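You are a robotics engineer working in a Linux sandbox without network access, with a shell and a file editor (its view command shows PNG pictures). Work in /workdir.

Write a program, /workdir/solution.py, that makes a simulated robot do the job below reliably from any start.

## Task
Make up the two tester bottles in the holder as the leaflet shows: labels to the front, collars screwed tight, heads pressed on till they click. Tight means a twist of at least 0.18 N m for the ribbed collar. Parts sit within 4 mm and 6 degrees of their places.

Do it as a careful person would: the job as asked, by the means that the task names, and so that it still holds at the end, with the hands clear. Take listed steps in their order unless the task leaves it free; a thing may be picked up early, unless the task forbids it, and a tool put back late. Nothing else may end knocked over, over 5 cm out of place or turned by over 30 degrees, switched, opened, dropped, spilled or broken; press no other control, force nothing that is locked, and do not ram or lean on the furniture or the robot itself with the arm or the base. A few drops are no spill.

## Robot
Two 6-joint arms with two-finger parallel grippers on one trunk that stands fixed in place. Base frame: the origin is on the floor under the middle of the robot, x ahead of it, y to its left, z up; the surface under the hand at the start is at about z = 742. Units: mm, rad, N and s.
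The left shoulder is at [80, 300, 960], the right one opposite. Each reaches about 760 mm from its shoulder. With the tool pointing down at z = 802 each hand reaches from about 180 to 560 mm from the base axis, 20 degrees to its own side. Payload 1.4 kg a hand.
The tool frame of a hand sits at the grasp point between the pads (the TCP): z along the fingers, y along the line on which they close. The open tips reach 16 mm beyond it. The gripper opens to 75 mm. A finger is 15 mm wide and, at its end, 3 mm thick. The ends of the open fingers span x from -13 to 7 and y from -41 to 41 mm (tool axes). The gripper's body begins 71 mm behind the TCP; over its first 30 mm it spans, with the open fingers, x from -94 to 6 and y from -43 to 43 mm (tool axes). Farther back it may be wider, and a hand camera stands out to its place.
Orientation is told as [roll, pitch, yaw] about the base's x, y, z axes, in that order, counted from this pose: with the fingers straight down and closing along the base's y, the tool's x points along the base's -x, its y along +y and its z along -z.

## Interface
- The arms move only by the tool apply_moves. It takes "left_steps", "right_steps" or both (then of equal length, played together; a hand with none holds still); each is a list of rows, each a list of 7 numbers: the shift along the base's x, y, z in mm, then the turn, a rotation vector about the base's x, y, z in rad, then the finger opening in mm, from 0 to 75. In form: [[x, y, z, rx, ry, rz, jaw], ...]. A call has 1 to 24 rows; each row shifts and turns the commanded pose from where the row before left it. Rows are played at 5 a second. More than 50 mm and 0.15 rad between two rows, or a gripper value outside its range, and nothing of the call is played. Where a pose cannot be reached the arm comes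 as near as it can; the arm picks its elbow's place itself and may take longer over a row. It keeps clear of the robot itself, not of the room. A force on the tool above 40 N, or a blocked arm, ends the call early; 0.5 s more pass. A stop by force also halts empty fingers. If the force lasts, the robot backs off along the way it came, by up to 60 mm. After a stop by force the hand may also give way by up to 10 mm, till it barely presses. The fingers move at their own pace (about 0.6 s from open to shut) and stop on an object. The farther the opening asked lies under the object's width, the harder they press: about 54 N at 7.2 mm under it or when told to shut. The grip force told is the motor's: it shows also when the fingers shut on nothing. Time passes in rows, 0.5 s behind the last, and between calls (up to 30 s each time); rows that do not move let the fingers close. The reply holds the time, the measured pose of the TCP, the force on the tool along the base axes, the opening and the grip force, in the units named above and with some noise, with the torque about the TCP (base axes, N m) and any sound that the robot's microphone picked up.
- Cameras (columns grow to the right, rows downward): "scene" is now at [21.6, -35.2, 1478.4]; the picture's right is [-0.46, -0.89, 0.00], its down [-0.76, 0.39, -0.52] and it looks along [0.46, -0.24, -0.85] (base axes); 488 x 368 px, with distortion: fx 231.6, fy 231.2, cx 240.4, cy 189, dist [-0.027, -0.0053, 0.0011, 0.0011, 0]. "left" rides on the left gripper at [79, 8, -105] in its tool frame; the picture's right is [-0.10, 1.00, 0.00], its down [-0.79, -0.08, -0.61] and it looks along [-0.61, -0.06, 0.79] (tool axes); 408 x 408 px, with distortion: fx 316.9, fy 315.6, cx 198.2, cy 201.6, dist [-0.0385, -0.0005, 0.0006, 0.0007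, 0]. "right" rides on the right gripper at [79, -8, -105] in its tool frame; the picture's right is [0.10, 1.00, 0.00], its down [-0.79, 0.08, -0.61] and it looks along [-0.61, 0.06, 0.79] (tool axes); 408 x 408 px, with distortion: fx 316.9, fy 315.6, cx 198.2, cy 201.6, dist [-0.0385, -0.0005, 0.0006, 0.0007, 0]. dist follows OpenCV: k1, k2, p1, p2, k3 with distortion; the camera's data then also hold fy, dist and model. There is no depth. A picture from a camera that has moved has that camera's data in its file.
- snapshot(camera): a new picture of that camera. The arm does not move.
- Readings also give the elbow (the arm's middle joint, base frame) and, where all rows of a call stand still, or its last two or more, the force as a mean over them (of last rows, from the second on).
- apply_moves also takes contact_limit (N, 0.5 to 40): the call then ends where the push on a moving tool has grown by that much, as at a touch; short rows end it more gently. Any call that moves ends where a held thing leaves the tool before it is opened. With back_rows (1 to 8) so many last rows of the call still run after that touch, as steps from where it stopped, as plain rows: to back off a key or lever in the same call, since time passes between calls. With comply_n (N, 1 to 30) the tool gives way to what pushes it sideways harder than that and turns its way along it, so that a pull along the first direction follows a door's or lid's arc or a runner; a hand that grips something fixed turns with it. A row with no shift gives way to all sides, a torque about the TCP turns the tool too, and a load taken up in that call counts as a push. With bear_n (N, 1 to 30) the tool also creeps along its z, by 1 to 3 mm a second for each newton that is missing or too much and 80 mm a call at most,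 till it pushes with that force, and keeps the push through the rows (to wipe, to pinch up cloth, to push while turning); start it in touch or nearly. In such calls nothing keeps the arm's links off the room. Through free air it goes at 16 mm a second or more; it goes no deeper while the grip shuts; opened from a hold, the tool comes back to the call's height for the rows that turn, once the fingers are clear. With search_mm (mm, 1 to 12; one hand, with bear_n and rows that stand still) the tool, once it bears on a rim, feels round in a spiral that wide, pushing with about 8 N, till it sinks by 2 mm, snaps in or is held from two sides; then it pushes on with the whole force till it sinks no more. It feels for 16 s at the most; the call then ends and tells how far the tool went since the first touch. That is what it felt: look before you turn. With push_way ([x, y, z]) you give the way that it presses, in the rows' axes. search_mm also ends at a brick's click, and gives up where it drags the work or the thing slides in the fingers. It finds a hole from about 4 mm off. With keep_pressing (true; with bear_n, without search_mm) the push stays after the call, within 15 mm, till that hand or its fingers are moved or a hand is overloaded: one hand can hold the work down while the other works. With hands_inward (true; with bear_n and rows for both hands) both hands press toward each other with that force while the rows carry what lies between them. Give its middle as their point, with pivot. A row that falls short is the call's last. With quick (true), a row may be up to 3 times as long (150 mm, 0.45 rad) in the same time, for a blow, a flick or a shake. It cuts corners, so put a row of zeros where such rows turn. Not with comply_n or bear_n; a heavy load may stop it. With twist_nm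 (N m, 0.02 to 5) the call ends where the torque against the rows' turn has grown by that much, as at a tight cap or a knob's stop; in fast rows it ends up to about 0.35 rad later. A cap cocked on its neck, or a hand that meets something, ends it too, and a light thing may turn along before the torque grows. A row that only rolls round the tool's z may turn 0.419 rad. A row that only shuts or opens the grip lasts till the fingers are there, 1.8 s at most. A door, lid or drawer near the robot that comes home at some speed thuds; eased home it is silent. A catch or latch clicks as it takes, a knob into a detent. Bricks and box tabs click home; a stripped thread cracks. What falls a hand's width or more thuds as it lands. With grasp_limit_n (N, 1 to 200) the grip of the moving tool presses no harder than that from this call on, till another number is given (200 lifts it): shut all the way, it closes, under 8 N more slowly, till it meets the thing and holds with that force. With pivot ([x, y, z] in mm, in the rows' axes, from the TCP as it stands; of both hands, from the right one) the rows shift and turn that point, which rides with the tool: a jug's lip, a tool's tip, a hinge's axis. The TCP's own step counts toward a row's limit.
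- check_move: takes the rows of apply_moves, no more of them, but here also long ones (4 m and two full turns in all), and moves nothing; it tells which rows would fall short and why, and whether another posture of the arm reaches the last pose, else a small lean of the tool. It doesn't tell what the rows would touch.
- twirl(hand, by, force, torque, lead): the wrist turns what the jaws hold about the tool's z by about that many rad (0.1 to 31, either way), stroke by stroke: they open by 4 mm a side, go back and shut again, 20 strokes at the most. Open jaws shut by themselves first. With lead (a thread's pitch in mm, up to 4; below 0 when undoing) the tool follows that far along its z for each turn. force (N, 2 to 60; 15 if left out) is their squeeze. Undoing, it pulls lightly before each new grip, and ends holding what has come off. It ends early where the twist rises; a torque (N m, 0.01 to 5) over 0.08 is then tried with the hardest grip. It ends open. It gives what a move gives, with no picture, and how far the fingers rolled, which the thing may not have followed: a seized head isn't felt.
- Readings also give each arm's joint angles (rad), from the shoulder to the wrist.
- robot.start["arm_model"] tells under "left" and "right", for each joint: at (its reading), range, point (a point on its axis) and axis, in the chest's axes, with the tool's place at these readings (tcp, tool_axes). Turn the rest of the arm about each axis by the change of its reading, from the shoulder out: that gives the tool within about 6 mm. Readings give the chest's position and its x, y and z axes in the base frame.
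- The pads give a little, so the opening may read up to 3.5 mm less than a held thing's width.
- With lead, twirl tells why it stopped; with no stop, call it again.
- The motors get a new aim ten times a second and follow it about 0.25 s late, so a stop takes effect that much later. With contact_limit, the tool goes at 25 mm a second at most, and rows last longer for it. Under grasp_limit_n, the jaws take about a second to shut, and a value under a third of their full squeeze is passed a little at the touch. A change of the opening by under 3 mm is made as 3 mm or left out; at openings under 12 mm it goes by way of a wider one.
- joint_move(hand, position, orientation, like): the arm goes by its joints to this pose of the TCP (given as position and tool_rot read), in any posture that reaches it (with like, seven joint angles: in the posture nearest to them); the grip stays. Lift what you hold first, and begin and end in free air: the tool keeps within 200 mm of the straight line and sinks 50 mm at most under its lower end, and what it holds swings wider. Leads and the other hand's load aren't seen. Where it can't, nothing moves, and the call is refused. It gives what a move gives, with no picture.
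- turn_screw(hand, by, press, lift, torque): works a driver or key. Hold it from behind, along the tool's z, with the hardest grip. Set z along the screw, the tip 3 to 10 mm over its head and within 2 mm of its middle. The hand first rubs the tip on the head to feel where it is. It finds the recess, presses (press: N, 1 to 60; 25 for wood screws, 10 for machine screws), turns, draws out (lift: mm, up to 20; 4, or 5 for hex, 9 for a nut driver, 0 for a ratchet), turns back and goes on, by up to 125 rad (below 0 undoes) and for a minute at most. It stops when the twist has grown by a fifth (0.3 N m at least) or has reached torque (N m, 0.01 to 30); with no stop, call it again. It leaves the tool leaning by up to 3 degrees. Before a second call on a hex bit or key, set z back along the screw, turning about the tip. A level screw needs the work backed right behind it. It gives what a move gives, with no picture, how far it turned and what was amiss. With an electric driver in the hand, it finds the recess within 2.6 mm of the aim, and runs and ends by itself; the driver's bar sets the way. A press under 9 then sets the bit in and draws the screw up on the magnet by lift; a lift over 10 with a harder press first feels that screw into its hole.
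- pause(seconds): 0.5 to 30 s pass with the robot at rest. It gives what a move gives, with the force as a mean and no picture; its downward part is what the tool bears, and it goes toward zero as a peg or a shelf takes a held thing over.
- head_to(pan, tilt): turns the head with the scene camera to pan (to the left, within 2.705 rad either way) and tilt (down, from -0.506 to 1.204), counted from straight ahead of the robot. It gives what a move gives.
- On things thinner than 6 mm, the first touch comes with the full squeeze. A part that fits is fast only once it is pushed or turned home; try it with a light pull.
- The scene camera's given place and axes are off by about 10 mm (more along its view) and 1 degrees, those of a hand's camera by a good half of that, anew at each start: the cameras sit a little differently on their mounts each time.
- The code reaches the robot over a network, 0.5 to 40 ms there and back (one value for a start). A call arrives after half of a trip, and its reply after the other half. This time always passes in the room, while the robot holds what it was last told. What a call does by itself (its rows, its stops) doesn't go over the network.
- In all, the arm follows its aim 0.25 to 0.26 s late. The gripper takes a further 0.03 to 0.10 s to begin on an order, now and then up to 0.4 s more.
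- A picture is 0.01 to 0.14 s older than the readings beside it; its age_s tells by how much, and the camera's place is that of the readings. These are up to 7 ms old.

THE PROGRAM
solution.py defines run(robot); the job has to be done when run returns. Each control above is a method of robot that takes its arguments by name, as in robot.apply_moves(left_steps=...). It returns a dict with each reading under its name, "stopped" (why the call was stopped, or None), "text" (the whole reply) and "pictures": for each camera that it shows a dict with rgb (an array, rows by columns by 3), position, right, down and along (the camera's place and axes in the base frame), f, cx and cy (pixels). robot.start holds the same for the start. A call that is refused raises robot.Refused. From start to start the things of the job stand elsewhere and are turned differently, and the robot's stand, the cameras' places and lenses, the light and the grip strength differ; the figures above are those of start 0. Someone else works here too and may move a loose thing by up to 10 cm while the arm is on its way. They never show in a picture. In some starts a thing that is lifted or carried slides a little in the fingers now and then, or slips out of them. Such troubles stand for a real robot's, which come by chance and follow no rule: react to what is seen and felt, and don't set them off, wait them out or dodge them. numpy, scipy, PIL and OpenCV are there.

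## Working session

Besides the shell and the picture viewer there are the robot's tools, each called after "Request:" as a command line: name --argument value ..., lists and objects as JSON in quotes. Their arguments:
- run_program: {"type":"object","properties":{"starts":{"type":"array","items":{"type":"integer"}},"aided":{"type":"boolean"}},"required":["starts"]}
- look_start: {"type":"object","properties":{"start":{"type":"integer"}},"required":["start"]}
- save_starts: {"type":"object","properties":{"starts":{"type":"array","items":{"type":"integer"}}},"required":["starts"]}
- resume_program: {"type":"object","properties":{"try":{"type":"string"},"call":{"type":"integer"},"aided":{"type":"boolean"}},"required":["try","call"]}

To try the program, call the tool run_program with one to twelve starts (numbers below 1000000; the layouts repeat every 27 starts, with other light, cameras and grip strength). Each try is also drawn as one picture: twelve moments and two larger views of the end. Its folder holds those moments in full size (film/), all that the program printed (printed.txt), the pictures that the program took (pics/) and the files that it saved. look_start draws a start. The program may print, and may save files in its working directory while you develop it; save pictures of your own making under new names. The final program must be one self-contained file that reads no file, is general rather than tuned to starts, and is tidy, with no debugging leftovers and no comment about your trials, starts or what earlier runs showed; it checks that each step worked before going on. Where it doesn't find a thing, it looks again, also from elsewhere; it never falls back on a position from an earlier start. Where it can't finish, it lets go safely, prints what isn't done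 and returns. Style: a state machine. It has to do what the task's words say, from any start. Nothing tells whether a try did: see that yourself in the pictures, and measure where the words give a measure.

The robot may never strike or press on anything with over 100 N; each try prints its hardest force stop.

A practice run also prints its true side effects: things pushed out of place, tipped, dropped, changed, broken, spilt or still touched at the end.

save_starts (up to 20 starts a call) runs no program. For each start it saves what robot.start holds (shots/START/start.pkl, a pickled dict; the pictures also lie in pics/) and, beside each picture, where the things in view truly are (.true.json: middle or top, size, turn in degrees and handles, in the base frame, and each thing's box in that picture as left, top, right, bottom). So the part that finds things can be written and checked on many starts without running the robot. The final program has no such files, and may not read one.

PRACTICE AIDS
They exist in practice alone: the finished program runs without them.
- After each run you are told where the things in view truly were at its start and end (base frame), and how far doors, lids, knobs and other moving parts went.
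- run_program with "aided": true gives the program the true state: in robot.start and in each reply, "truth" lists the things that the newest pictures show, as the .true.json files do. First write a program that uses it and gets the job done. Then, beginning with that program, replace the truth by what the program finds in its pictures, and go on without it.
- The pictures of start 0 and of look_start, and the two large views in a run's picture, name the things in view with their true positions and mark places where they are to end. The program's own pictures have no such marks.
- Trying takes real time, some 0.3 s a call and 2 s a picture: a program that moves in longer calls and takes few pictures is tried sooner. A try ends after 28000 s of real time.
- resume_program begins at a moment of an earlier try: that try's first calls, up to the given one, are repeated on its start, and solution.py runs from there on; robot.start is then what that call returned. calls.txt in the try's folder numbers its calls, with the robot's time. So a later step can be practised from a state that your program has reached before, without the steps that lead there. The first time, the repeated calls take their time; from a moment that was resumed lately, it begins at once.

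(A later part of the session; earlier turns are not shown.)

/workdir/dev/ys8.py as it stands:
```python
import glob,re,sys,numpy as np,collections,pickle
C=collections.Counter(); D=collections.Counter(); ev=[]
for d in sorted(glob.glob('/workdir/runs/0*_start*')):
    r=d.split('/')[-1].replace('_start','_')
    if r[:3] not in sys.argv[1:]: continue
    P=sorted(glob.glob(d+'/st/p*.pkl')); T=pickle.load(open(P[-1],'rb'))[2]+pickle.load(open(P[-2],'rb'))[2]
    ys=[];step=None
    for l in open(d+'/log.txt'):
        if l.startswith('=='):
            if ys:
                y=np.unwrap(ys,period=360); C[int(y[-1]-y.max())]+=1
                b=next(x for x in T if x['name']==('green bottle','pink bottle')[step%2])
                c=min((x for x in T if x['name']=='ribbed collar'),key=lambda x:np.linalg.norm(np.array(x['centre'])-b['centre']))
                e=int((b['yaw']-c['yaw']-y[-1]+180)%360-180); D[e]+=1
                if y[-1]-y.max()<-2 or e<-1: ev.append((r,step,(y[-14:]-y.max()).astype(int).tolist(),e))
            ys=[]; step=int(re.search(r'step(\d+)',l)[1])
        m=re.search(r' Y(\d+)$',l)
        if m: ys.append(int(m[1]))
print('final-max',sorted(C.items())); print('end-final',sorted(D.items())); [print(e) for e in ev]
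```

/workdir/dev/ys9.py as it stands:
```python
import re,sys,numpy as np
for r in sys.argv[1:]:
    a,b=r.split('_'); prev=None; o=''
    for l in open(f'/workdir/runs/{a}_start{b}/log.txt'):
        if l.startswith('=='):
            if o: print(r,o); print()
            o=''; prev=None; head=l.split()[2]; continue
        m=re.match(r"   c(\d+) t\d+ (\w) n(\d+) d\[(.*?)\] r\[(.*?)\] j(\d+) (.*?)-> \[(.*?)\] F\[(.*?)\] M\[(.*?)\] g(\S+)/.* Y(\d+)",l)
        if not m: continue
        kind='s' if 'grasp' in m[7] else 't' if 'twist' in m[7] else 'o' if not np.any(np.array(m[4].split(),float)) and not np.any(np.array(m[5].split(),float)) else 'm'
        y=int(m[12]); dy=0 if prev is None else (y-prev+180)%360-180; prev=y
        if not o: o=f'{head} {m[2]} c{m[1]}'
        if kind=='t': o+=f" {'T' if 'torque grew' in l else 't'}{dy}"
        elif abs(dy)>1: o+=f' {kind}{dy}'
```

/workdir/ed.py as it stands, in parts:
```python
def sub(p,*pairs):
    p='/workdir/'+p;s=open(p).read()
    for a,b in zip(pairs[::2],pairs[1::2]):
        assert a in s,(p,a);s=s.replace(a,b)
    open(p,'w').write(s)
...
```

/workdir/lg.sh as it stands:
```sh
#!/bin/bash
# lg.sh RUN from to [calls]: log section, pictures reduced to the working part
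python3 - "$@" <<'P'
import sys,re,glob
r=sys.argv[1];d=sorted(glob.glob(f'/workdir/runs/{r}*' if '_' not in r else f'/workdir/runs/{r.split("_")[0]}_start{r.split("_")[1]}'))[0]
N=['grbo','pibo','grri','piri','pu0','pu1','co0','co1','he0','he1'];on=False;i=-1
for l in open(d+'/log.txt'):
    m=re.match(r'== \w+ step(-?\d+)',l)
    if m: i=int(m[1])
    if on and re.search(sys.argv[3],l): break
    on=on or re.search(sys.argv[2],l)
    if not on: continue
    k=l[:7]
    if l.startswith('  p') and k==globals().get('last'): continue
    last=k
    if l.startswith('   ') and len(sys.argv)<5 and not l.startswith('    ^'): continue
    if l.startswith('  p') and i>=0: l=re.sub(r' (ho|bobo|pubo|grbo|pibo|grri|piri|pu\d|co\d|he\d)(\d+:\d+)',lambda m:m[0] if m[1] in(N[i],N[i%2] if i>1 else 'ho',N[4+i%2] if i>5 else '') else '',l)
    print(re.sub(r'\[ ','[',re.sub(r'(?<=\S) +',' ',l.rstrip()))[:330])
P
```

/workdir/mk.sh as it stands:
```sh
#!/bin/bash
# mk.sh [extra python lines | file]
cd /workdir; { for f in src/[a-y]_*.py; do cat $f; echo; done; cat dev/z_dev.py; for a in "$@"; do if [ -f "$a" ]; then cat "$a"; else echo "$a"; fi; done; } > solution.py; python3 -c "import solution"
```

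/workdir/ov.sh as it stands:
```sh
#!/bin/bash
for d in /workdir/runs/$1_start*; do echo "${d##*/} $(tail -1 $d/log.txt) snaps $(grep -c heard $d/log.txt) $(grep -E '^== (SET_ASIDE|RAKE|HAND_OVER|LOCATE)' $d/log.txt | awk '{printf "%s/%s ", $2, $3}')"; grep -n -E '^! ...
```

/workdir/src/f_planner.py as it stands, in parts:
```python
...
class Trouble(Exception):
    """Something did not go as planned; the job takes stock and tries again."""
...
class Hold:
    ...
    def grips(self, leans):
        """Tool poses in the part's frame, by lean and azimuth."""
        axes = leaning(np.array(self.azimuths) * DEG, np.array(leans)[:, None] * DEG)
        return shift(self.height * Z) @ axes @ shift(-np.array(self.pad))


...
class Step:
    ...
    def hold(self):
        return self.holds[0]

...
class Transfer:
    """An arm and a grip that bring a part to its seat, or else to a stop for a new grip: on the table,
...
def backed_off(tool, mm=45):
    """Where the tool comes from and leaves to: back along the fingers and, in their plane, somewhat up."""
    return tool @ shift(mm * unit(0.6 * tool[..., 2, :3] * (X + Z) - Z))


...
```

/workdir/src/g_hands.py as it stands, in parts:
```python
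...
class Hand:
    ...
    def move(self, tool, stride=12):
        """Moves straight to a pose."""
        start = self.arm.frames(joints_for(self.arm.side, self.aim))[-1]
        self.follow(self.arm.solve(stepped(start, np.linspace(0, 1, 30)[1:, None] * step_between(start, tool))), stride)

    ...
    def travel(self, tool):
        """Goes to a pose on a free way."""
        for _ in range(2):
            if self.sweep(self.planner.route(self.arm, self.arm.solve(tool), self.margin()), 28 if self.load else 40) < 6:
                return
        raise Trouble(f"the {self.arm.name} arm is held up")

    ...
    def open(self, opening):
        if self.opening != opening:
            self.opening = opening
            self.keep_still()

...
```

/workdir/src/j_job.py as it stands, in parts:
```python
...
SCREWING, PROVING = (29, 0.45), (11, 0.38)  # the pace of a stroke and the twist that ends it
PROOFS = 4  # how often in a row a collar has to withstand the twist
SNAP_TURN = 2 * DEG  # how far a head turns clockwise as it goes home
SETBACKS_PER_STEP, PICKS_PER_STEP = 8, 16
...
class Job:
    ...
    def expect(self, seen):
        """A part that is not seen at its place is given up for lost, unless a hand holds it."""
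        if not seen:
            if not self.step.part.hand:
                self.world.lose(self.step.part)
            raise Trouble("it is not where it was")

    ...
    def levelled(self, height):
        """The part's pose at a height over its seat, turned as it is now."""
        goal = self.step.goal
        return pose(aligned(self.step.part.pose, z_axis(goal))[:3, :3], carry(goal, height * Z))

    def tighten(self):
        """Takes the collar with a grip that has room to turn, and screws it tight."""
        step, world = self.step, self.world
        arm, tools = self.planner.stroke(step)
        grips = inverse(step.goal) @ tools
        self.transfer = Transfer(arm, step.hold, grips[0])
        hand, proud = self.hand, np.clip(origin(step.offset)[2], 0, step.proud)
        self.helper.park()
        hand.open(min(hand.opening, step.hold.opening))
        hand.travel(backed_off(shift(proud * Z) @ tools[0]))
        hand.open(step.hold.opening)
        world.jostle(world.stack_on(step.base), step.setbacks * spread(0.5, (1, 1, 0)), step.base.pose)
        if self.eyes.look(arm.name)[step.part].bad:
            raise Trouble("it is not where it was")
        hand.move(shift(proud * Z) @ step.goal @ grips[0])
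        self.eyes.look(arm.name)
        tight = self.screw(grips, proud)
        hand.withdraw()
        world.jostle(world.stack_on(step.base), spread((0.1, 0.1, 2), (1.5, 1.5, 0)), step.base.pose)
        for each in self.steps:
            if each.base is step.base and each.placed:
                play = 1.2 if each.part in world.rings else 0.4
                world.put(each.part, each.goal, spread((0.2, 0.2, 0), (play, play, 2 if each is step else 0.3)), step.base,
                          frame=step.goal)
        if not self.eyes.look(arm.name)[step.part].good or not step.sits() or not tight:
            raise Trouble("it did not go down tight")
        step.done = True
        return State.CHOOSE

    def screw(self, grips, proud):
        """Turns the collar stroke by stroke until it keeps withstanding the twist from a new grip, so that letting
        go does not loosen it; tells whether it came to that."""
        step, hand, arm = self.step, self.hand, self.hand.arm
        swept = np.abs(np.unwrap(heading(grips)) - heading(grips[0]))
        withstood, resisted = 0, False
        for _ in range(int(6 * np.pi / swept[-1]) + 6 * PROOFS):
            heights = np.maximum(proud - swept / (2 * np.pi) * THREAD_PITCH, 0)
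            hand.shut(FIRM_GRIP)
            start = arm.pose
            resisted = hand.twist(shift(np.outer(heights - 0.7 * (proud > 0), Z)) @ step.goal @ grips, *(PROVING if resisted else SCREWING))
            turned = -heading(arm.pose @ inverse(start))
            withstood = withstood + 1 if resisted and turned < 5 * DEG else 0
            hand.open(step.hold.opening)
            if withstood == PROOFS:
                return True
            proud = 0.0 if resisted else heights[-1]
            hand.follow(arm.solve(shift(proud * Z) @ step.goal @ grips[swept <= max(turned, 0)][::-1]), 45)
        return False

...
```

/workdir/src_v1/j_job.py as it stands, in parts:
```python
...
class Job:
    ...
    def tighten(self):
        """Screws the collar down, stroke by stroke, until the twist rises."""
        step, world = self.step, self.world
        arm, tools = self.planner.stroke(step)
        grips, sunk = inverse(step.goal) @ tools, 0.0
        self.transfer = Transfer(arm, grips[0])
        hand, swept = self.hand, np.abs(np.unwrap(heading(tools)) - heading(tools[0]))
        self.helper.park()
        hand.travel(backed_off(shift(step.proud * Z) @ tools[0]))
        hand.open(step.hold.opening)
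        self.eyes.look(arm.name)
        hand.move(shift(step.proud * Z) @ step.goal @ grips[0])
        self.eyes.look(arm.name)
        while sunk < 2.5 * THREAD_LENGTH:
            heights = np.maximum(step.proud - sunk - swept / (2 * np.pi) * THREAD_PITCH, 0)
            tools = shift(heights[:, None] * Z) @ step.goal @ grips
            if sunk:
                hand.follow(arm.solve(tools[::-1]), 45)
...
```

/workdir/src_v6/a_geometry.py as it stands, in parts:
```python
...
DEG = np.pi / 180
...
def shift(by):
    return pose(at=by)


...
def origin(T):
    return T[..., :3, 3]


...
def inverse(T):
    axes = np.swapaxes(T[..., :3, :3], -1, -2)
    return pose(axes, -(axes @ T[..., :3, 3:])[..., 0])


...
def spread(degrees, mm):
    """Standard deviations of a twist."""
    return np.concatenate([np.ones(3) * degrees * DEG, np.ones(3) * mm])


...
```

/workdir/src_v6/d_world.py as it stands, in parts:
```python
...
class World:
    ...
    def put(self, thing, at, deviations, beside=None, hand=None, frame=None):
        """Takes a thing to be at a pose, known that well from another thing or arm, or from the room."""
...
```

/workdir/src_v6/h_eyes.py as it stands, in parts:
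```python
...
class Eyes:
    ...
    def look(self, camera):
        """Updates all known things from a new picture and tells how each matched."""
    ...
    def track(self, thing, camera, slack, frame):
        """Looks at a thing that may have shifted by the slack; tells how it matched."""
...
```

```bash
cd /workdir && PYTHONPATH=. python3 - <<'E'
from ed import *
sub('src/j_job.py',
'''PROOFS = 4  # how often in a row a collar has to withstand the twist
''','''PROOFS = 5  # how often in a row a collar has to withstand the twist
GIVE, SKID = 5 * DEG, 15 * DEG  # how far the hand turns on a tight collar: as its pads give, and if they skid on the ribs
''',
'''        if self.eyes.look(arm.name)[step.part].bad:
            raise Trouble("it is not where it was")
        hand.move(shift(proud * Z) @ step.goal @ grips[0])
''','''        step.placed = not self.eyes.track(step.part, arm.name, spread(1, (1, 1, step.proud)), step.goal).bad
        self.expect(step.placed)
        proud = np.clip(origin(step.offset)[2], 0, step.proud)
        hand.move(shift(proud * Z) @ step.goal @ grips[0])
''',
'''        hand, proud = self.hand, np.clip(origin(step.offset)[2], 0, step.proud)
''','''        hand = self.hand
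''',
'''        hand.travel(backed_off(shift(proud * Z) @ tools[0]))
''','''        hand.travel(backed_off(shift(step.proud * Z) @ tools[0]))
''',
'''            withstood = withstood + 1 if resisted and turned < 5 * DEG else 0
            hand.open(step.hold.opening)
            if withstood == PROOFS:
                return True
            proud = 0.0 if resisted else heights[-1]
''','''            withstood = withstood + 1 if resisted and turned < SKID else 0
            proud = 0.0 if resisted else heights[-1]
            self.world.put(step.part, self.levelled(proud), spread(0, 0), beside=step.part)
            hand.open(step.hold.opening)
            if withstood >= (PROOFS if turned < GIVE else 2 * PROOFS):
                return True
''')
sub('src/j_job.py','''        grips = inverse(step.goal) @ tools
        self.transfer = Transfer(arm, step.hold, grips[0])
        hand = self.hand
''','''        hand, grips = self.hands[arm], inverse(step.goal) @ tools
        self.transfer = Transfer(arm, step.hold, grips[0])
''')
E
ls runs/040_start7116/st | grep -E 'c43[0-9]'; ./mk.sh 'RESUME="/workdir/runs/040_start7116/st/c430_RECOVER.job"; STOP=lambda job,i: i==7'; sed -n 430p runs/040_start7116/calls.txt | cut -c1-150
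```

```text
c430_RECOVER.job
c436_CHOOSE.job
c437_TIGHTEN.job
430 581.5 s apply_moves
```

Request:
resume_program --try "040_start7116" --call 430 --aided true

```text
start 7116: the program ran to its end; ended at 643 s after 41 calls; force stops 1, the hardest at 40 N; side effects: none; picture: runs/041_start7116/film.png
truly, at the start (base frame, mm): green bottle middle [589.0, 53.0, 822.0], turned -103.0 degrees; green neck ring middle [466.0, 173.0, 740.0], turned 56.0 degrees; pump middle [555.0, -351.0, 847.0], turned -96.0 degrees; pink bottle middle [598.0, 170.0, 822.0], turned -151.0 degrees; pink neck ring middle [504.0, 112.0, 748.0], turned -24.0 degrees; ribbed collar middle [461.0, -274.0, 752.0], turned -168.0 degrees; pump head middle [449.0, -400.0, 753.0], turned -96.0 degrees; ribbed collar middle [467.0, -351.0, 752.0], turned -96.0 degrees; pump head middle [444.0, -449.0, 753.0], turned -96.0 degrees; bottle holder middle [499.0, -124.0, 760.0], turned -96.0 degrees; pump board middle [504.0, -381.0, 818.0], turned -96.0 degrees
truly, at the end (base frame, mm): green bottle middle [509.0, -75.0, 826.0], turned -97.0 degrees; green neck ring middle [510.0, -75.0, 880.0], turned 30.0 degrees; pump middle [510.0, -75.0, 851.0], turned -63.0 degrees; pink bottle middle [499.0, -175.0, 826.0], turned -95.0 degrees; pink neck ring middle [499.0, -175.0, 880.0], turned -57.0 degrees; pump middle [499.0, -175.0, 851.0], turned -62.0 degrees; ribbed collar middle [509.0, -75.0, 901.0], turned -178.0 degrees; pump head middle [449.0, -400.0, 753.0], turned -96.0 degrees; ribbed collar middle [467.0, -351.0, 752.0], turned -96.0 degrees; pump head middle [444.0, -449.0, 753.0], turned -96.0 degrees; bottle holder middle [499.0, -124.0, 760.0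], turned -96.0 degrees; bottle board middle [561.0, 110.0, 738.0], turned -103.0 degrees; pump board middle [504.0, -381.0, 818.0], turned -96.0 degrees; tester leaflet middle [800.0, -255.0, 867.0], turned -87.0 degrees
```

```bash
cd /workdir && ./lg.sh 041_7116 'RECOVER' 'xxx' | cut -c1-170; python3 dev/ys10.py 041_7116; ./mk.sh
```

```text
== RECOVER step6 collar call430 cpu1
== CHOOSE step6 collar call435 cpu1
  p1 s grbo43:75 pu08:72 co022:84 seat[0.7 -0.2 6.2] ax[0. -0.1] btilt0.0 T[4.5 -8.7 8.7] T[3.6 -8.4 2.6]
== TIGHTEN step6 collar call436 cpu1
  p2 l grbo73:67 pu051:92 co0102:32 seat[0.7 -0.2 6.2] ax[0. -0.1] btilt0.3 T[4.8 -9.1 8.7] T[3.9 -8.5 2.6]
  p3 l grbo211:96 pu058:99 co0118:93 seat[0.9 0.2 0.2] ax[-0.5 0.3] btilt0.2 T[4.5 -8.6 2.7] T[3.4 -8.4 2.5]
  p4 l grbo77:79 pu062:99 co0111:79 seat[0.2 -0.1 0.4] ax[-0.1 -0. ] btilt0.2 T[4. -8.6 2.9] T[3.8 -8.1 2.6]
== CHOOSE step6 collar call470 cpu2
  p5 s T[0.2 -9.4 2.8] T[2.8 -9.1 2.6]
== PICK step7 collar call471 cpu3
end calls471 pics5 cpu3
041_7116 step6 l 43.9 8/2 8/0 10/3 2/1 10/-1 11/1 -0/0
```

Request:
run_program --starts '[9118,9119,9120,9121,9122,9123,9124,9125,9126,9127,9128,9129]' --aided true

```text
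start 9118: the program ran to its end; ended at 972 s after 701 calls; force stops 0; side effects: none; picture: runs/042_start9118/film.png
truly, at the start (base frame, mm): green bottle middle [556.0, 198.0, 834.0], turned -176.0 degrees; green neck ring middle [630.0, 236.0, 752.0], turned -33.0 degrees; pump middle [624.0, -190.0, 859.0], turned -84.0 degrees; pink bottle middle [549.0, 349.0, 834.0], turned 33.0 degrees; pink neck ring middle [436.0, 238.0, 760.0], turned 25.0 degrees; pump middle [632.0, -259.0, 859.0], turned -84.0 degrees; ribbed collar middle [532.0, -156.0, 764.0], turned -84.0 degrees; pump head middle [530.0, -259.0, 765.0], turned -84.0 degrees; ribbed collar middle [537.0, -208.0, 764.0], turned -84.0 degrees; pump head middle [543.0, -313.0, 765.0], turned 59.0 degrees; bottle board middle [505.0, 266.0, 750.0], turned -79.0 degrees
truly, at the end (base frame, mm): green bottle middle [517.0, 67.0, 838.0], turned -82.0 degrees; green neck ring middle [517.0, 66.0, 892.0], turned -46.0 degrees; pump middle [517.0, 68.0, 863.0], turned 3.0 degrees; pink bottle middle [531.0, -31.0, 838.0], turned -82.0 degrees; pink neck ring middle [530.0, -30.0, 892.0], turned -1.0 degrees; pump middle [531.0, -30.0, 863.0], turned -60.0 degrees; ribbed collar middle [531.0, -31.0, 913.0], turned -92.0 degrees; pump head middle [504.0, 66.0, 957.0], turned -82.0 degrees; ribbed collar middle [517.0, 67.0, 913.0], turned -18.0 degrees; pump head middle [518.0, -32.0, 957.0], turned -80.0 degrees
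head for the green bottle: its nozzle points another way than it seemed
head for the pink bottle: it is not where it was
Both testers are made up.

start 9119: the program ran to its end; ended at 926 s after 663 calls; force stops 0; side effects: none; picture: runs/042_start9119/film.png
truly, at the start (base frame, mm): green bottle middle [544.0, 141.0, 829.0], turned -131.0 degrees; green neck ring middle [455.0, 270.0, 755.0], turned -120.0 degrees; pump middle [477.0, -270.0, 854.0], turned -100.0 degrees; pink bottle middle [575.0, 247.0, 829.0], turned -159.0 degrees; pink neck ring middle [429.0, 165.0, 755.0], turned -174.0 degrees; pump middle [465.0, -339.0, 854.0], turned -100.0 degrees; ribbed collar middle [398.0, -212.0, 759.0], turned -100.0 degrees; pump head middle [367.0, -310.0, 760.0], turned -100.0 degrees; ribbed collar middle [389.0, -263.0, 759.0], turned -100.0 degrees; pump head middle [358.0, -360.0, 760.0], turned -100.0 degrees; pump board middle [424.0, -296.0, 825.0], turned -100.0 degrees; bottle holder middle [440.0, -40.0, 767.0], turned -100.0 degrees; bottle board middle [513.0, 209.0, 745.0], turned -97.0 degrees
truly, at the end (base frame, mm): green bottle middle [453.0, 8.0, 833.0], turned -100.0 degrees; green neck ring middle [453.0, 9.0, 887.0], turned -153.0 degrees; pump middle [454.0, 8.0, 858.0], turned -57.0 degrees; pink bottle middle [435.0, -90.0, 833.0], turned -101.0 degrees; pink neck ring middle [435.0, -89.0, 887.0], turned 151.0 degrees; pump middle [436.0, -90.0, 858.0], turned -10.0 degrees; ribbed collar middle [435.0, -90.0, 908.0], turned -88.0 degrees; pump head middle [441.0, 10.0, 952.0], turned -100.0 degrees; ribbed collar middle [453.0, 8.0, 908.0], turned -135.0 degrees; pump head middle [423.0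, -88.0, 952.0], turned -100.0 degrees; pump board middle [424.0, -296.0, 825.0], turned -100.0 degrees
Both testers are made up.

start 9120: the program ran to its end; ended at 1903 s after 1053 calls; force stops 0; side effects: none; picture: runs/042_start9120/film.png
truly, at the start (base frame, mm): green bottle middle [493.0, 298.0, 833.0], turned -87.0 degrees; green neck ring middle [423.0, 402.0, 759.0], turned -33.0 degrees; pump middle [522.0, -116.0, 858.0], turned -87.0 degrees; pink bottle middle [493.0, 437.0, 833.0], turned -120.0 degrees; pink neck ring middle [419.0, 274.0, 759.0], turned 61.0 degrees; pump middle [526.0, -186.0, 858.0], turned -87.0 degrees; ribbed collar middle [432.0, -78.0, 763.0], turned -87.0 degrees; pump head middle [424.0, -180.0, 764.0], turned -87.0 degrees; ribbed collar middle [435.0, -130.0, 763.0], turned -87.0 degrees; pump head middle [427.0, -230.0, 764.0], turned -87.0 degrees; pump board middle [476.0, -154.0, 829.0], turned -87.0 degrees; bottle holder middle [433.0, 99.0, 771.0], turned -87.0 degrees; teal t-shirt middle [706.0, -352.0, 773.0], its own corners (two of the hem, then the upper outer ends) [[770.0, -367.0, 746.0], [737.0, -281.0, 746.0], [705.0, -256.0, 746.0], [754.0, -432.0, 746.0]], the middle of its top edge [605.0, -336.0, 746.0], 20% lying open; bottle board middle [451.0, 346.0, 749.0], turned -87.0 degrees
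truly, at the end (base frame, mm): green bottle middle [436.0, 150.0, 837.0], turned -87.0 degrees; green neck ring middle [435.0, 150.0, 891.0], turned -136.0 degrees; pump middle [436.0, 149.0, 862.0], turned 24.0 degrees; pink bottle middle [440.0, 50.0, 837.0], turned -87.0 degrees; pink neck ring middle [439.0, 50.0, 891.0], turned -6.0 degrees; pump middle [439.0, 50.0, 862.0], turned -50.0 degrees; ribbed collar middle [440.0, 50.0, 912.0], turned -84.0 degrees; pump head middle [423.0, 148.0, 956.0], turned -86.0 degrees; ribbed collar middle [436.0, 150.0, 912.0], turned -69.0 degrees; pump head middle [426.0, 49.0, 956.0], turned -87.0 degrees; bottle board middle [451.0, 346.0, 749.0], turned -87.0 degrees
pink bottle for the holder: it has turned in the fingers
collar for the pink bottle: it is not where it was
Both testers are made up.

start 9121: the program ran to its end; ended at 842 s after 583 calls; force stops 0; side effects: none; picture: runs/042_start9121/film.png
truly, at the start (base frame, mm): green bottle middle [564.0, 50.0, 819.0], turned 164.0 degrees; green neck ring middle [482.0, 172.0, 743.0], turned 70.0 degrees; pump middle [500.0, -355.0, 843.0], turned -103.0 degrees; pink bottle middle [587.0, 137.0, 819.0], turned 137.0 degrees; pink neck ring middle [480.0, 114.0, 745.0], turned 163.0 degrees; ribbed collar middle [426.0, -260.0, 747.0], turned -138.0 degrees; pump head middle [389.0, -390.0, 750.0], turned -103.0 degrees; ribbed collar middle [412.0, -344.0, 749.0], turned -103.0 degrees; pump head middle [378.0, -439.0, 750.0], turned -103.0 degrees; pump board middle [446.0, -378.0, 815.0], turned -103.0 degrees; bottle holder middle [473.0, -123.0, 757.0], turned -103.0 degrees; bottle board middle [556.0, 109.0, 735.0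], turned -103.0 degrees
truly, at the end (base frame, mm): green bottle middle [488.0, -76.0, 823.0], turned -103.0 degrees; green neck ring middle [489.0, -76.0, 877.0], turned 56.0 degrees; pump middle [489.0, -76.0, 847.0], turned -40.0 degrees; pink bottle middle [466.0, -173.0, 823.0], turned -103.0 degrees; pink neck ring middle [466.0, -173.0, 877.0], turned 127.0 degrees; pump middle [466.0, -174.0, 847.0], turned -75.0 degrees; ribbed collar middle [488.0, -76.0, 898.0], turned 175.0 degrees; pump head middle [476.0, -73.0, 941.0], turned -102.0 degrees; ribbed collar middle [466.0, -173.0, 898.0], turned -42.0 degrees; pump head middle [453.0, -171.0, 942.0], turned -103.0 degrees; pump board middle [446.0, -378.0, 815.0], turned -103.0 degrees
Both testers are made up.

start 9122: the program ran to its end; ended at 763 s after 537 calls; force stops 0; side effects: none; picture: runs/042_start9122/film.png
truly, at the start (base frame, mm): green bottle middle [450.0, 308.0, 833.0], turned -84.0 degrees; green neck ring middle [322.0, 435.0, 757.0], turned 70.0 degrees; pump middle [563.0, -79.0, 858.0], turned -77.0 degrees; pink bottle middle [422.0, 446.0, 833.0], turned 119.0 degrees; pink neck ring middle [433.0, 367.0, 759.0], turned 4.0 degrees; pump middle [578.0, -147.0, 858.0], turned -77.0 degrees; ribbed collar middle [468.0, -56.0, 763.0], turned -77.0 degrees; pump head middle [478.0, -159.0, 764.0], turned -77.0 degrees; ribbed collar middle [479.0, -107.0, 763.0], turned -77.0 degrees; pump head middle [489.0, -208.0, 764.0], turned -77.0 degrees; pump board middle [524.0, -124.0, 829.0], turned -77.0 degrees; bottle holder middle [439.0, 118.0, 771.0], turned -77.0 degrees; bottle board middle [405.0, 354.0, 749.0], turned -84.0 degrees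; teal t-shirt middle [785.0, -279.0, 773.0], its own corners (two of the hem, then the upper outer ends) [[850.0, -283.0, 747.0], [803.0, -204.0, 747.0], [767.0, -185.0, 746.0], [846.0, -350.0, 746.0]], the middle of its top edge [683.0, -281.0, 747.0], 20% lying open
truly, at the end (base frame, mm): green bottle middle [432.0, 168.0, 837.0], turned -77.0 degrees; green neck ring middle [432.0, 167.0, 891.0], turned -6.0 degrees; pump middle [432.0, 169.0, 862.0], turned -49.0 degrees; pink bottle middle [454.0, 70.0, 837.0], turned -77.0 degrees; pink neck ring middle [453.0, 70.0, 891.0], turned -42.0 degrees; pump middle [453.0, 70.0, 862.0], turned -50.0 degrees; ribbed collar middle [432.0, 168.0, 912.0], turned -81.0 degrees; pump head middle [419.0, 166.0, 956.0], turned -76.0 degrees; ribbed collar middle [454.0, 70.0, 912.0], turned -77.0 degrees; pump head middle [441.0, 67.0, 956.0], turned -77.0 degrees; bottle board middle [405.0, 354.0, 749.0], turned -84.0 degrees; orange towel middle [568.0, 614.0, 772.0], its own corners [[641.0, 509.0, 747.0], [523.0, 613.0, 749.0], [600.0, 662.0, 783.0], [620.0, 546.0, 788.0]], 17% lying open
Both testers are made up.

start 9123: the program ran to its end; ended at 765 s after 579 calls; force stops 0; side effects: none; picture: runs/042_start9123/film.png
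truly, at the start (base frame, mm): green bottle middle [496.0, 183.0, 831.0], turned -110.0 degrees; green neck ring middle [453.0, 244.0, 757.0], turned 50.0 degrees; pump middle [582.0, -216.0, 856.0], turned -83.0 degrees; pink bottle middle [545.0, 286.0, 831.0], turned -157.0 degrees; pink neck ring middle [411.0, 186.0, 757.0], turned 27.0 degrees; pump middle [591.0, -285.0, 856.0], turned -83.0 degrees; ribbed collar middle [489.0, -184.0, 761.0], turned -83.0 degrees; pump head middle [490.0, -287.0, 762.0], turned -83.0 degrees; ribbed collar middle [496.0, -236.0, 761.0], turned -83.0 degrees; pump head middle [496.0, -337.0, 762.0], turned -83.0 degrees; bottle board middle [475.0, 243.0, 747.0], turned -110.0 degrees
truly, at the end (base frame, mm): green bottle middle [475.0, 42.0, 835.0], turned -83.0 degrees; green neck ring middle [474.0, 42.0, 889.0], turned -5.0 degrees; pump middle [475.0, 43.0, 860.0], turned -48.0 degrees; pink bottle middle [488.0, -57.0, 835.0], turned -83.0 degrees; pink neck ring middle [487.0, -57.0, 889.0], turned 8.0 degrees; pump middle [488.0, -57.0, 860.0], turned -60.0 degrees; ribbed collar middle [475.0, 42.0, 910.0], turned -117.0 degrees; pump head middle [462.0, 41.0, 954.0], turned -83.0 degrees; ribbed collar middle [488.0, -57.0, 910.0], turned -30.0 degrees; pump head middle [475.0, -58.0, 954.0], turned -83.0 degrees
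Both testers are made up.

start 9124: the program ran to its end; ended at 839 s after 647 calls; force stops 0; side effects: none; picture: runs/042_start9124/film.png
truly, at the start (base frame, mm): green bottle middle [534.0, 226.0, 826.0], turned 3.0 degrees; green neck ring middle [501.0, 359.0, 752.0], turned 104.0 degrees; pump middle [594.0, -184.0, 851.0], turned -89.0 degrees; pink bottle middle [560.0, 326.0, 826.0], turned -97.0 degrees; pink neck ring middle [454.0, 241.0, 752.0], turned 26.0 degrees; pump middle [595.0, -254.0, 851.0], turned -89.0 degrees; ribbed collar middle [505.0, -142.0, 756.0], turned -89.0 degrees; pump head middle [494.0, -244.0, 757.0], turned -89.0 degrees; ribbed collar middle [506.0, -194.0, 756.0], turned -89.0 degrees; pump head middle [494.0, -294.0, 757.0], turned -89.0 degrees; bottle board middle [514.0, 281.0, 742.0], turned -97.0 degrees
truly, at the end (base frame, mm): green bottle middle [516.0, 85.0, 830.0], turned -89.0 degrees; green neck ring middle [516.0, 86.0, 884.0], turned 64.0 degrees; pump middle [517.0, 85.0, 855.0], turned -32.0 degrees; pink bottle middle [518.0, -15.0, 830.0], turned -89.0 degrees; pink neck ring middle [517.0, -16.0, 884.0], turned -22.0 degrees; pump middle [519.0, -15.0, 855.0], turned -26.0 degrees; ribbed collar middle [516.0, 85.0, 905.0], turned -80.0 degrees; pump head middle [504.0, 85.0, 950.0], turned -89.0 degrees; ribbed collar middle [518.0, -15.0, 905.0], turned -89.0 degrees; pump head middle [505.0, -15.0, 950.0], turned -90.0 degrees
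Both testers are made up.

start 9125: the program ran to its end; ended at 816 s after 617 calls; force stops 0; side effects: none; picture: runs/042_start9125/film.png
truly, at the start (base frame, mm): green bottle middle [552.0, 47.0, 828.0], turned -104.0 degrees; green neck ring middle [444.0, 165.0, 750.0], turned 83.0 degrees; pump middle [459.0, -357.0, 853.0], turned -104.0 degrees; pink bottle middle [581.0, 157.0, 828.0], turned -33.0 degrees; pink neck ring middle [458.0, 94.0, 754.0], turned -171.0 degrees; pump middle [442.0, -425.0, 853.0], turned -104.0 degrees; ribbed collar middle [369.0, -274.0, 758.0], turned 1.0 degrees; pump head middle [346.0, -390.0, 759.0], turned -104.0 degrees; ribbed collar middle [371.0, -345.0, 758.0], turned -104.0 degrees; pump head middle [333.0, -460.0, 759.0], turned 61.0 degrees; pump board middle [404.0, -380.0, 824.0], turned -104.0 degrees; bottle holder middle [437.0, -125.0, 766.0], turned -104.0 degrees; bottle board middle [525.0, 105.0, 744.0], turned -104.0 degrees
truly, at the end (base frame, mm): green bottle middle [454.0, -78.0, 832.0], turned -105.0 degrees; green neck ring middle [453.0, -77.0, 886.0], turned 52.0 degrees; pump middle [454.0, -78.0, 857.0], turned -68.0 degrees; pink bottle middle [429.0, -175.0, 832.0], turned -105.0 degrees; pink neck ring middle [428.0, -175.0, 886.0], turned 124.0 degrees; pump middle [429.0, -176.0, 857.0], turned -78.0 degrees; ribbed collar middle [454.0, -78.0, 907.0], turned 16.0 degrees; pump head middle [442.0, -75.0, 951.0], turned -105.0 degrees; ribbed collar middle [429.0, -175.0, 907.0], turned -23.0 degrees; pump head middle [417.0, -173.0, 951.0], turned -105.0 degrees; pump board middle [404.0, -380.0, 824.0], turned -104.0 degrees; teal t-shirt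 middle [566.0, -636.0, 768.0], its own corners (two of the hem, then the upper outer ends) [[623.0, -669.0, 741.0], [616.0, -577.0, 741.0], [594.0, -544.0, 741.0], [589.0, -726.0, 741.0]], the middle of its top edge [475.0, -591.0, 741.0], 20% lying open
Both testers are made up.

start 9126: the program ran to its end; ended at 802 s after 605 calls; force stops 0; side effects: none; picture: runs/042_start9126/film.png
truly, at the start (base frame, mm): green bottle middle [530.0, -23.0, 825.0], turned 27.0 degrees; green neck ring middle [397.0, 76.0, 747.0], turned -99.0 degrees; pump middle [417.0, -440.0, 850.0], turned -104.0 degrees; pink bottle middle [531.0, 63.0, 825.0], turned -104.0 degrees; pink neck ring middle [371.0, -28.0, 747.0], turned 112.0 degrees; pump middle [400.0, -508.0, 850.0], turned -104.0 degrees; ribbed collar middle [342.0, -377.0, 755.0], turned -104.0 degrees; pump head middle [305.0, -473.0, 756.0], turned -104.0 degrees; ribbed collar middle [329.0, -428.0, 755.0], turned -104.0 degrees; pump head middle [293.0, -522.0, 756.0], turned -104.0 degrees; bottle holder middle [393.0, -207.0, 763.0], turned -104.0 degrees; pump board middle [362.0, -462.0, 821.0], turned -104.0 degrees; bottle board middle [480.0, 23.0, 741.0], turned -104.0 degrees
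truly, at the end (base frame, mm): green bottle middle [410.0, -160.0, 829.0], turned -104.0 degrees; green neck ring middle [410.0, -160.0, 883.0], turned -89.0 degrees; pump middle [411.0, -159.0, 854.0], turned -60.0 degrees; pink bottle middle [386.0, -257.0, 829.0], turned -104.0 degrees; pink neck ring middle [385.0, -257.0, 883.0], turned 102.0 degrees; pump middle [385.0, -257.0, 854.0], turned -62.0 degrees; ribbed collar middle [386.0, -257.0, 904.0], turned -86.0 degrees; pump head middle [398.0, -156.0, 948.0], turned -104.0 degrees; ribbed collar middle [410.0, -160.0, 904.0], turned -55.0 degrees; pump head middle [373.0, -253.0, 948.0], turned -105.0 degrees; pump board middle [362.0, -462.0, 821.0], turned -103.0 degrees; bottle holder middle [393.0, -207.0, 763.0], turned -104.0 degrees; teal t-shirt middle [526.0, -718.0, 765.0], its own corners (two of the hem, then the upper outer ends) [[583.0, -750.0, 738.0], [576.0, -658.0, 738.0], [553.0, -625.0, 738.0], [550.0, -808.0, 738.0]], the middle of its top edge [435.0, -673.0, 739.0], 20% lying open
Both testers are made up.

start 9127: the program ran to its end; ended at 819 s after 583 calls; force stops 0; side effects: none; picture: runs/042_start9127/film.png
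truly, at the start (base frame, mm): green bottle middle [578.0, 166.0, 835.0], turned -107.0 degrees; green neck ring middle [472.0, 256.0, 758.0], turned -87.0 degrees; pump middle [498.0, -234.0, 859.0], turned -102.0 degrees; pink bottle middle [608.0, 261.0, 835.0], turned -107.0 degrees; pink neck ring middle [524.0, 217.0, 761.0], turned 19.0 degrees; pump middle [483.0, -303.0, 859.0], turned -102.0 degrees; ribbed collar middle [426.0, -142.0, 763.0], turned -21.0 degrees; pump head middle [387.0, -271.0, 766.0], turned -102.0 degrees; ribbed collar middle [410.0, -225.0, 765.0], turned -102.0 degrees; pump head middle [376.0, -320.0, 766.0], turned -102.0 degrees; bottle board middle [555.0, 225.0, 751.0], turned -107.0 degrees; pump board middle [443.0, -259.0, 831.0], turned -102.0 degrees; bottle holder middle [467.0, -3.0, 773.0], turned -102.0 degrees; teal t-shirt middle [616.0, -509.0, 774.0], its own corners (two of the hem, then the upper outer ends) [[674.0, -539.0, 748.0], [663.0, -448.0, 748.0], [639.0, -415.0, 748.0], [642.0, -598.0, 748.0]], the middle of its top edge [522.0, -468.0, 748.0], 20% lying open
truly, at the end (base frame, mm): green bottle middle [482.0, 45.0, 839.0], turned -102.0 degrees; green neck ring middle [481.0, 46.0, 893.0], turned -103.0 degrees; pump middle [482.0, 45.0, 863.0], turned -62.0 degrees; pink bottle middle [461.0, -53.0, 839.0], turned -102.0 degrees; pink neck ring middle [460.0, -53.0, 893.0], turned -40.0 degrees; pump middle [461.0, -53.0, 863.0], turned -70.0 degrees; ribbed collar middle [461.0, -53.0, 914.0], turned -60.0 degrees; pump head middle [469.0, 47.0, 958.0], turned -101.0 degrees; ribbed collar middle [482.0, 45.0, 914.0], turned -73.0 degrees; pump head middle [448.0, -50.0, 958.0], turned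 -102.0 degrees; pump board middle [443.0, -259.0, 831.0], turned -102.0 degrees
Both testers are made up.

start 9128: the program ran to its end; ended at 862 s after 612 calls; force stops 0; side effects: none; picture: runs/042_start9128/film.png
truly, at the start (base frame, mm): green bottle middle [524.0, 74.0, 824.0], turned -97.0 degrees; green neck ring middle [427.0, 152.0, 750.0], turned -75.0 degrees; pump middle [465.0, -324.0, 849.0], turned -100.0 degrees; pink bottle middle [558.0, 203.0, 824.0], turned -174.0 degrees; pink neck ring middle [410.0, 77.0, 750.0], turned -163.0 degrees; pump middle [453.0, -393.0, 849.0], turned -100.0 degrees; ribbed collar middle [386.0, -266.0, 754.0], turned -100.0 degrees; pump head middle [375.0, -382.0, 753.0], turned 78.0 degrees; ribbed collar middle [377.0, -318.0, 754.0], turned -100.0 degrees; pump head middle [346.0, -414.0, 755.0], turned -100.0 degrees; pump board middle [412.0, -350.0, 820.0], turned -100.0 degrees; bottle holder middle [427.0, -94.0, 762.0], turned -100.0 degrees; bottle board middle [490.0, 129.0, 740.0], turned -97.0 degrees
truly, at the end (base frame, mm): green bottle middle [440.0, -46.0, 828.0], turned -100.0 degrees; green neck ring middle [440.0, -46.0, 882.0], turned -111.0 degrees; pump middle [440.0, -46.0, 853.0], turned -46.0 degrees; pink bottle middle [422.0, -145.0, 828.0], turned -100.0 degrees; pink neck ring middle [421.0, -145.0, 882.0], turned -139.0 degrees; pump middle [423.0, -145.0, 853.0], turned -57.0 degrees; ribbed collar middle [422.0, -145.0, 903.0], turned -69.0 degrees; pump head middle [410.0, -144.0, 948.0], turned -97.0 degrees; ribbed collar middle [440.0, -46.0, 903.0], turned -128.0 degrees; pump head middle [427.0, -44.0, 947.0], turned -100.0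 degrees; pump board middle [411.0, -350.0, 820.0], turned -100.0 degrees; teal t-shirt middle [591.0, -595.0, 764.0], its own corners (two of the hem, then the upper outer ends) [[650.0, -624.0, 738.0], [637.0, -533.0, 738.0], [612.0, -501.0, 738.0], [620.0, -683.0, 738.0]], the middle of its top edge [497.0, -557.0, 738.0], 20% lying open
Both testers are made up.

start 9129: the program ran to its end; ended at 756 s after 553 calls; force stops 0; side effects: none; picture: runs/042_start9129/film.png
truly, at the start (base frame, mm): green bottle middle [513.0, 99.0, 829.0], turned -90.0 degrees; green neck ring middle [457.0, 159.0, 755.0], turned 156.0 degrees; pump middle [523.0, -308.0, 854.0], turned -90.0 degrees; pink bottle middle [513.0, 199.0, 829.0], turned -90.0 degrees; pink neck ring middle [415.0, 93.0, 755.0], turned -1.0 degrees; pump middle [522.0, -378.0, 854.0], turned -90.0 degrees; ribbed collar middle [435.0, -264.0, 759.0], turned -90.0 degrees; pump head middle [422.0, -366.0, 760.0], turned -90.0 degrees; ribbed collar middle [435.0, -316.0, 759.0], turned -90.0 degrees; pump head middle [421.0, -416.0, 760.0], turned -90.0 degrees; bottle board middle [473.0, 149.0, 745.0], turned -90.0 degrees; pump board middle [475.0, -343.0, 825.0], turned -90.0 degrees
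truly, at the end (base frame, mm): green bottle middle [446.0, -33.0, 833.0], turned -89.0 degrees; green neck ring middle [447.0, -34.0, 887.0], turned 127.0 degrees; pump middle [447.0, -33.0, 858.0], turned -38.0 degrees; pink bottle middle [449.0, -134.0, 833.0], turned -89.0 degrees; pink neck ring middle [448.0, -134.0, 887.0], turned -12.0 degrees; pump middle [449.0, -134.0, 858.0], turned -56.0 degrees; ribbed collar middle [446.0, -33.0, 908.0], turned -29.0 degrees; pump head middle [434.0, -34.0, 952.0], turned -89.0 degrees; ribbed collar middle [449.0, -134.0, 908.0], turned -17.0 degrees; pump head middle [435.0, -134.0, 952.0], turned -89.0 degrees; pump board middle [475.0, -343.0, 825.0], turned -91.0 degrees
Both testers are made up.
```

```bash
cd /workdir; ./ov.sh 042 | cut -c1-330; (cd dev; python3 ys8.py 042 | head -2; python3 fin.py 040 042 | sed 's/np.float64//g' | cut -c1-130)
```

```text
042_start9118 end calls701 pics259 cpu136 snaps 2 SET_ASIDE/step8 LOCATE/step8 LOCATE/step9 SET_ASIDE/step9 
    722:== PRESS step8 head call549 cpu75 | 725:!! Trouble its nozzle points another way than it seemed
    823:== PICK step9 head call618 cpu99 | 830:!! Trouble it is not where it was
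042_start9119 end calls663 pics228 cpu83 snaps 2 
042_start9120 end calls1053 pics400 cpu559 snaps 2 SET_ASIDE/step1 LOCATE/step7 RAKE/step7 LOCATE/step7 RAKE/step7 LOCATE/step7 RAKE/step7 LOCATE/step7 RAKE/step7 LOCATE/step7 RAKE/step7 LOCATE/step7 
    151:== CARRY step1 pink bottle call98 cpu26 | 161:!! Trouble it has turned in the fingers
    622:== PICK step7 collar call457 cpu64 | 627:!! Trouble it is not where it was
042_start9121 end calls583 pics205 cpu87 snaps 2 SET_ASIDE/step1 
042_start9122 end calls537 pics202 cpu79 snaps 2 
042_start9123 end calls579 pics222 cpu82 snaps 2 
042_start9124 end calls647 pics226 cpu79 snaps 2 
042_start9125 end calls617 pics239 cpu97 snaps 2 SET_ASIDE/step9 
042_start9126 end calls605 pics221 cpu82 snaps 2 
042_start9127 end calls583 pics202 cpu75 snaps 2 
042_start9128 end calls612 pics226 cpu102 snaps 2 SET_ASIDE/step9 SET_ASIDE/step9 
042_start9129 end calls553 pics208 cpu76 snaps 2 
final-max [(-41, 1), (-35, 1), (-25, 1), (-9, 1), (-7, 1), (-3, 1), (-2, 1), (-1, 1), (0, 16)]
end-final [(-8, 1), (-1, 5), (0, 16), (1, 2)]
holder 23 mean [ 0.  0.  0. -0.] sd [0.2 0.  0.  0.2] min [ 0.  0.  0. -1.] max [1. 0. 0. 0.] worst [((1.0), '040_6115'), ((0.0), 
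bottle 46 mean [-0.5 -0.1 66.  -0.1] sd [0.5 0.5 0.  0.4] min [-1.2 -1.2 66.  -1. ] max [ 0.7  0.8 66.   1. ] worst [((1.5), '042_
ring 46 mean [ -1.1  -0.2 120.    0. ] sd [0.8 0.8 0.  0. ] min [ -2.4  -2.3 120.    0. ] max [  1.    1.2 120.    0. ] worst [((3
pump 46 mean [-0.2 -0.1 90.9  0. ] sd [0.6 0.6 0.3 0. ] min [-2.2 -1.4 90.   0. ] max [ 1.5  1.3 91.   0. ] worst [((2.2), '042_91
collar 46 mean [ -0.5  -0.1 141.    0. ] sd [0.5 0.5 0.  0. ] min [ -1.2  -1.2 141.    0. ] max [  0.7   0.8 141.    0. ] worst [(
head 46 mean [ -0.5  -0.1 185.1   0. ] sd [0.6 0.8 0.3 0.8] min [ -2.2  -2.2 184.   -1. ] max [  0.9   1.3 186.    3. ] worst [((2
```

```bash
cd /workdir/dev && python3 ys8.py 042 | tail -n +3
```

```text
('042_9118', 6, [-38, -38, -37, -37, -38, -38, -37, -37, -37, -37, -37, -34, -35, -35], 0)
('042_9120', 6, [-11, -11, -11, -11, -11, -11, -46, -41, -42, -42, -42, -41, -41, -41], 0)
('042_9124', 7, [-31, -31, -31, -28, -28, -28, -28, -27, -27, -27, -28, -26, -25, -25], 0)
('042_9126', 7, [-1, -1, -1, -1, 0, 0, -1, -1, -10, -10, -10, -9, -9, -9], 1)
('042_9128', 7, [-8, -8, -8, -7, -7, -7, -17, -9, -9, -9, -9, -7, -7, -7], -8)
('042_9129', 6, [-2, -2, -3, -2, -2, -2, -2, 0, -1, -1, -7, -3, -3, -3], 0)
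```

```bash
cd /workdir && python3 dev/ys9.py 042_9118 042_9120 042_9124 042_9128 | grep -v '^$'; python3 dev/ys10.py 042_9118 042_9120 042_9124 042_9128; n=$(grep -n '^== CHOOSE step6' runs/042_start9120/log.txt | tail -1 | cut -d: -f1); sed -n "$((n-15)),$((n-2))p" runs/042_start9120/log.txt | sed -E "s/ +/ /g; s/\[ /[/g; s/ \((left|right) hand.*th / /; s/\{.*\}//" | cut -c1-170
```

```text
042_9118 step6 r c346 t107 t109 t110 t109 t110 t108 T83 T1 t45 T4 s-18 T-1 s-19 T0 T0 T0 T3
042_9118 step7 l c475 t98 t100 t99 t100 t98 t99 t99 T38 T3 T1 T0 T2 T2
042_9120 step6 r c378 t107 t108 t110 t107 t109 t108 T87 s-7 T2 T7 s-36 T31 s-8 T10 s-10 T5 s-10 t40 T22 s-5 T0 s-8 T2 T0 s-35 T5 T1
042_9120 step7 l c894 t98 t99 t99 t100 t100 t99 t100 T40 T1 s-11 T5 o-19 T17 T2 T1 T2 T1 T2
042_9124 step6 r c375 t108 t110 t109 t110 t110 t108 T80 s-6 T2 o-8 s-8 T15 T1 T3 s-3 T2 s-6 T11 T2
042_9124 step7 l c491 t108 t109 t110 t110 t110 t110 T87 o-29 s-9 T29 o-21 T18 T1 T3 s-5 T4 o-17 s-10 t43 T15 o-35 T4 T0 T3 T1 T2
042_9128 step6 r c303 t109 t109 t110 t110 t110 t110 T77 s-14 T10 T6 s-9 T5 o-19 T24 s-3 T0 s-6 T6 T3 T1 T0
042_9128 step7 l c423 t107 t109 t109 t110 t110 t109 T80 T6 T1 T1 o-8 T1 s-10 T8 T2
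042_9118 step6 l 50.3 81/83 2/1 48/49 1/-1 12/0 11/0 4/0 -0/3
042_9118 step7 r 49.5 43/38 4/3 1/1 1/0 2/2 0/2
042_9120 step6 l 43.6 91/87 2/2 9/7 33/31 17/10 6/5 69/62 1/0 5/2 1/0 6/5 -0/1
042_9120 step7 r 43.6 40/40 2/1 5/5 23/17 2/2 2/1 2/2 2/1 -0/2
042_9124 step6 l 40.5 80/80 1/2 18/15 1/1 3/3 2/2 10/11 -0/2
042_9124 step7 r 40.1 86/87 30/29 26/18 2/1 2/3 3/4 61/58 6/4 2/0 2/3 2/1 -0/2
042_9128 step6 l 42.1 77/77 11/10 6/6 5/5 28/24 0/0 6/6 2/3 1/1 -0/0
042_9128 step7 r 42.0 80/80 10/6 2/1 2/1 2/1 11/8 -0/2
 c442 t589 l n2 d[0. 0. 0.] r[0. 0. 0.] j48 -> [437.4 147. 922.1] F[-2.1 0.8 -0.4] M[-0.02, -0.05, 0.03] g48.0/0.1 Y12
 c443 t590 l n2 d[-1.7 -2.2 -0.5] r[-0.1 0.2 5.2] j48 -> [435.4 144.6 920.7] F[3.4 -1.5 0.2] M[0.01, 0.04, -0.03] g48.0/0.1 Y12
 c444 t592 l n3 d[0. 0. 0.] r[0. 0. 0.] j0  -> [435.3 144.5 920.8] F[-0.9 1.8 0. ] M[-0.03, -0.04, 0.0] g30.8/42.9 Y12
 c445 t593 l n24 d[-1.3 3.1 -1.1] r[0.5 1.1 -44.6] j0  -> [434.7 146.4 920.7] F[-1.2 1.2 -0.9] M[-0.02, -0.04, 0.03] g30.8/42.1 stopped in row 4 (left hand): the torque g
 c446 t594 l n2 d[0. 0. 0.] r[0. 0. 0.] j48 -> [434.7 146.2 920.5] F[-0.1 0.9 -0.7] M[0.01, 0.01, 0.06] g48.0/0.0 Y12
 c447 t595 l n2 d[1.3 -1.2 0.5] r[0.2 0. 0.9] j48 -> [436.2 144.3 921.6] F[-2.9 2.5 -0.5] M[0.0, -0.06, -0.03] g48.0/0.0 Y12
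 c448 t596 l n3 d[0. 0. 0.] r[0. 0. 0.] j0  -> [436.3 144.5 921.9] F[-0.3 0.4 0.8] M[0.04, -0.03, 0.0] g31.2/43.2 Y337
 c449 t599 l n24 d[-1.5 3.2 -1.4] r[0.4 1.1 -44.6] j0  -> [435.2 146.7 921.9] F[-1.6 0.8 -0.1] M[-0.06, -0.02, 0.03] g31.2/44.1 stopped in row 6 (left hand): the torque g
 c450 t600 l n2 d[0. 0. 0.] r[0. 0. 0.] j48 -> [435.6 147.1 922. ] F[-1.7 0.4 -0.8] M[0.01, 0.02, 0.03] g48.0/0.1 Y341
 c451 t601 l n2 d[0.8 -1.5 -0.7] r[-0.1 0. 6.5] j48 -> [436.2 144.6 921.7] F[-2.6 2.7 -0.7] M[-0.04, -0.03, -0.04] g48.0/0.1 Y341
 c452 t602 l n3 d[0. 0. 0.] r[0. 0. 0.] j0  -> [435.8 145.8 920.5] F[-0.1 -0.3 -0.2] M[-0.05, -0.02, -0.05] g30.8/43.6 Y341
 c453 t604 l n24 d[-1.5 3.1 -1.4] r[0.4 1.2 -44.6] j0  -> [434.9 146.6 920.2] F[-1.7 0.6 0.3] M[-0.03, -0.02, 0.06] g30.8/43.8 stopped in row 5 (left hand): the torque gr
 c454 t605 l n2 d[0. 0. 0.] r[0. 0. 0.] j48 -> [435. 146.6 920.2] F[1.1 0.1 0.2] M[0.0, 0.0, 0.07] g48.0/0.1 Y342
 c455 t607 l n5 d[-12.5 -6.2 42.5] r[-0.1 -0. -0.1] j48 -> [423. 140.6 962.6] F[0.6 0.9 -1.1] M[-0.06, -0.02, -0.05] g48.0/0.1 Y342
```

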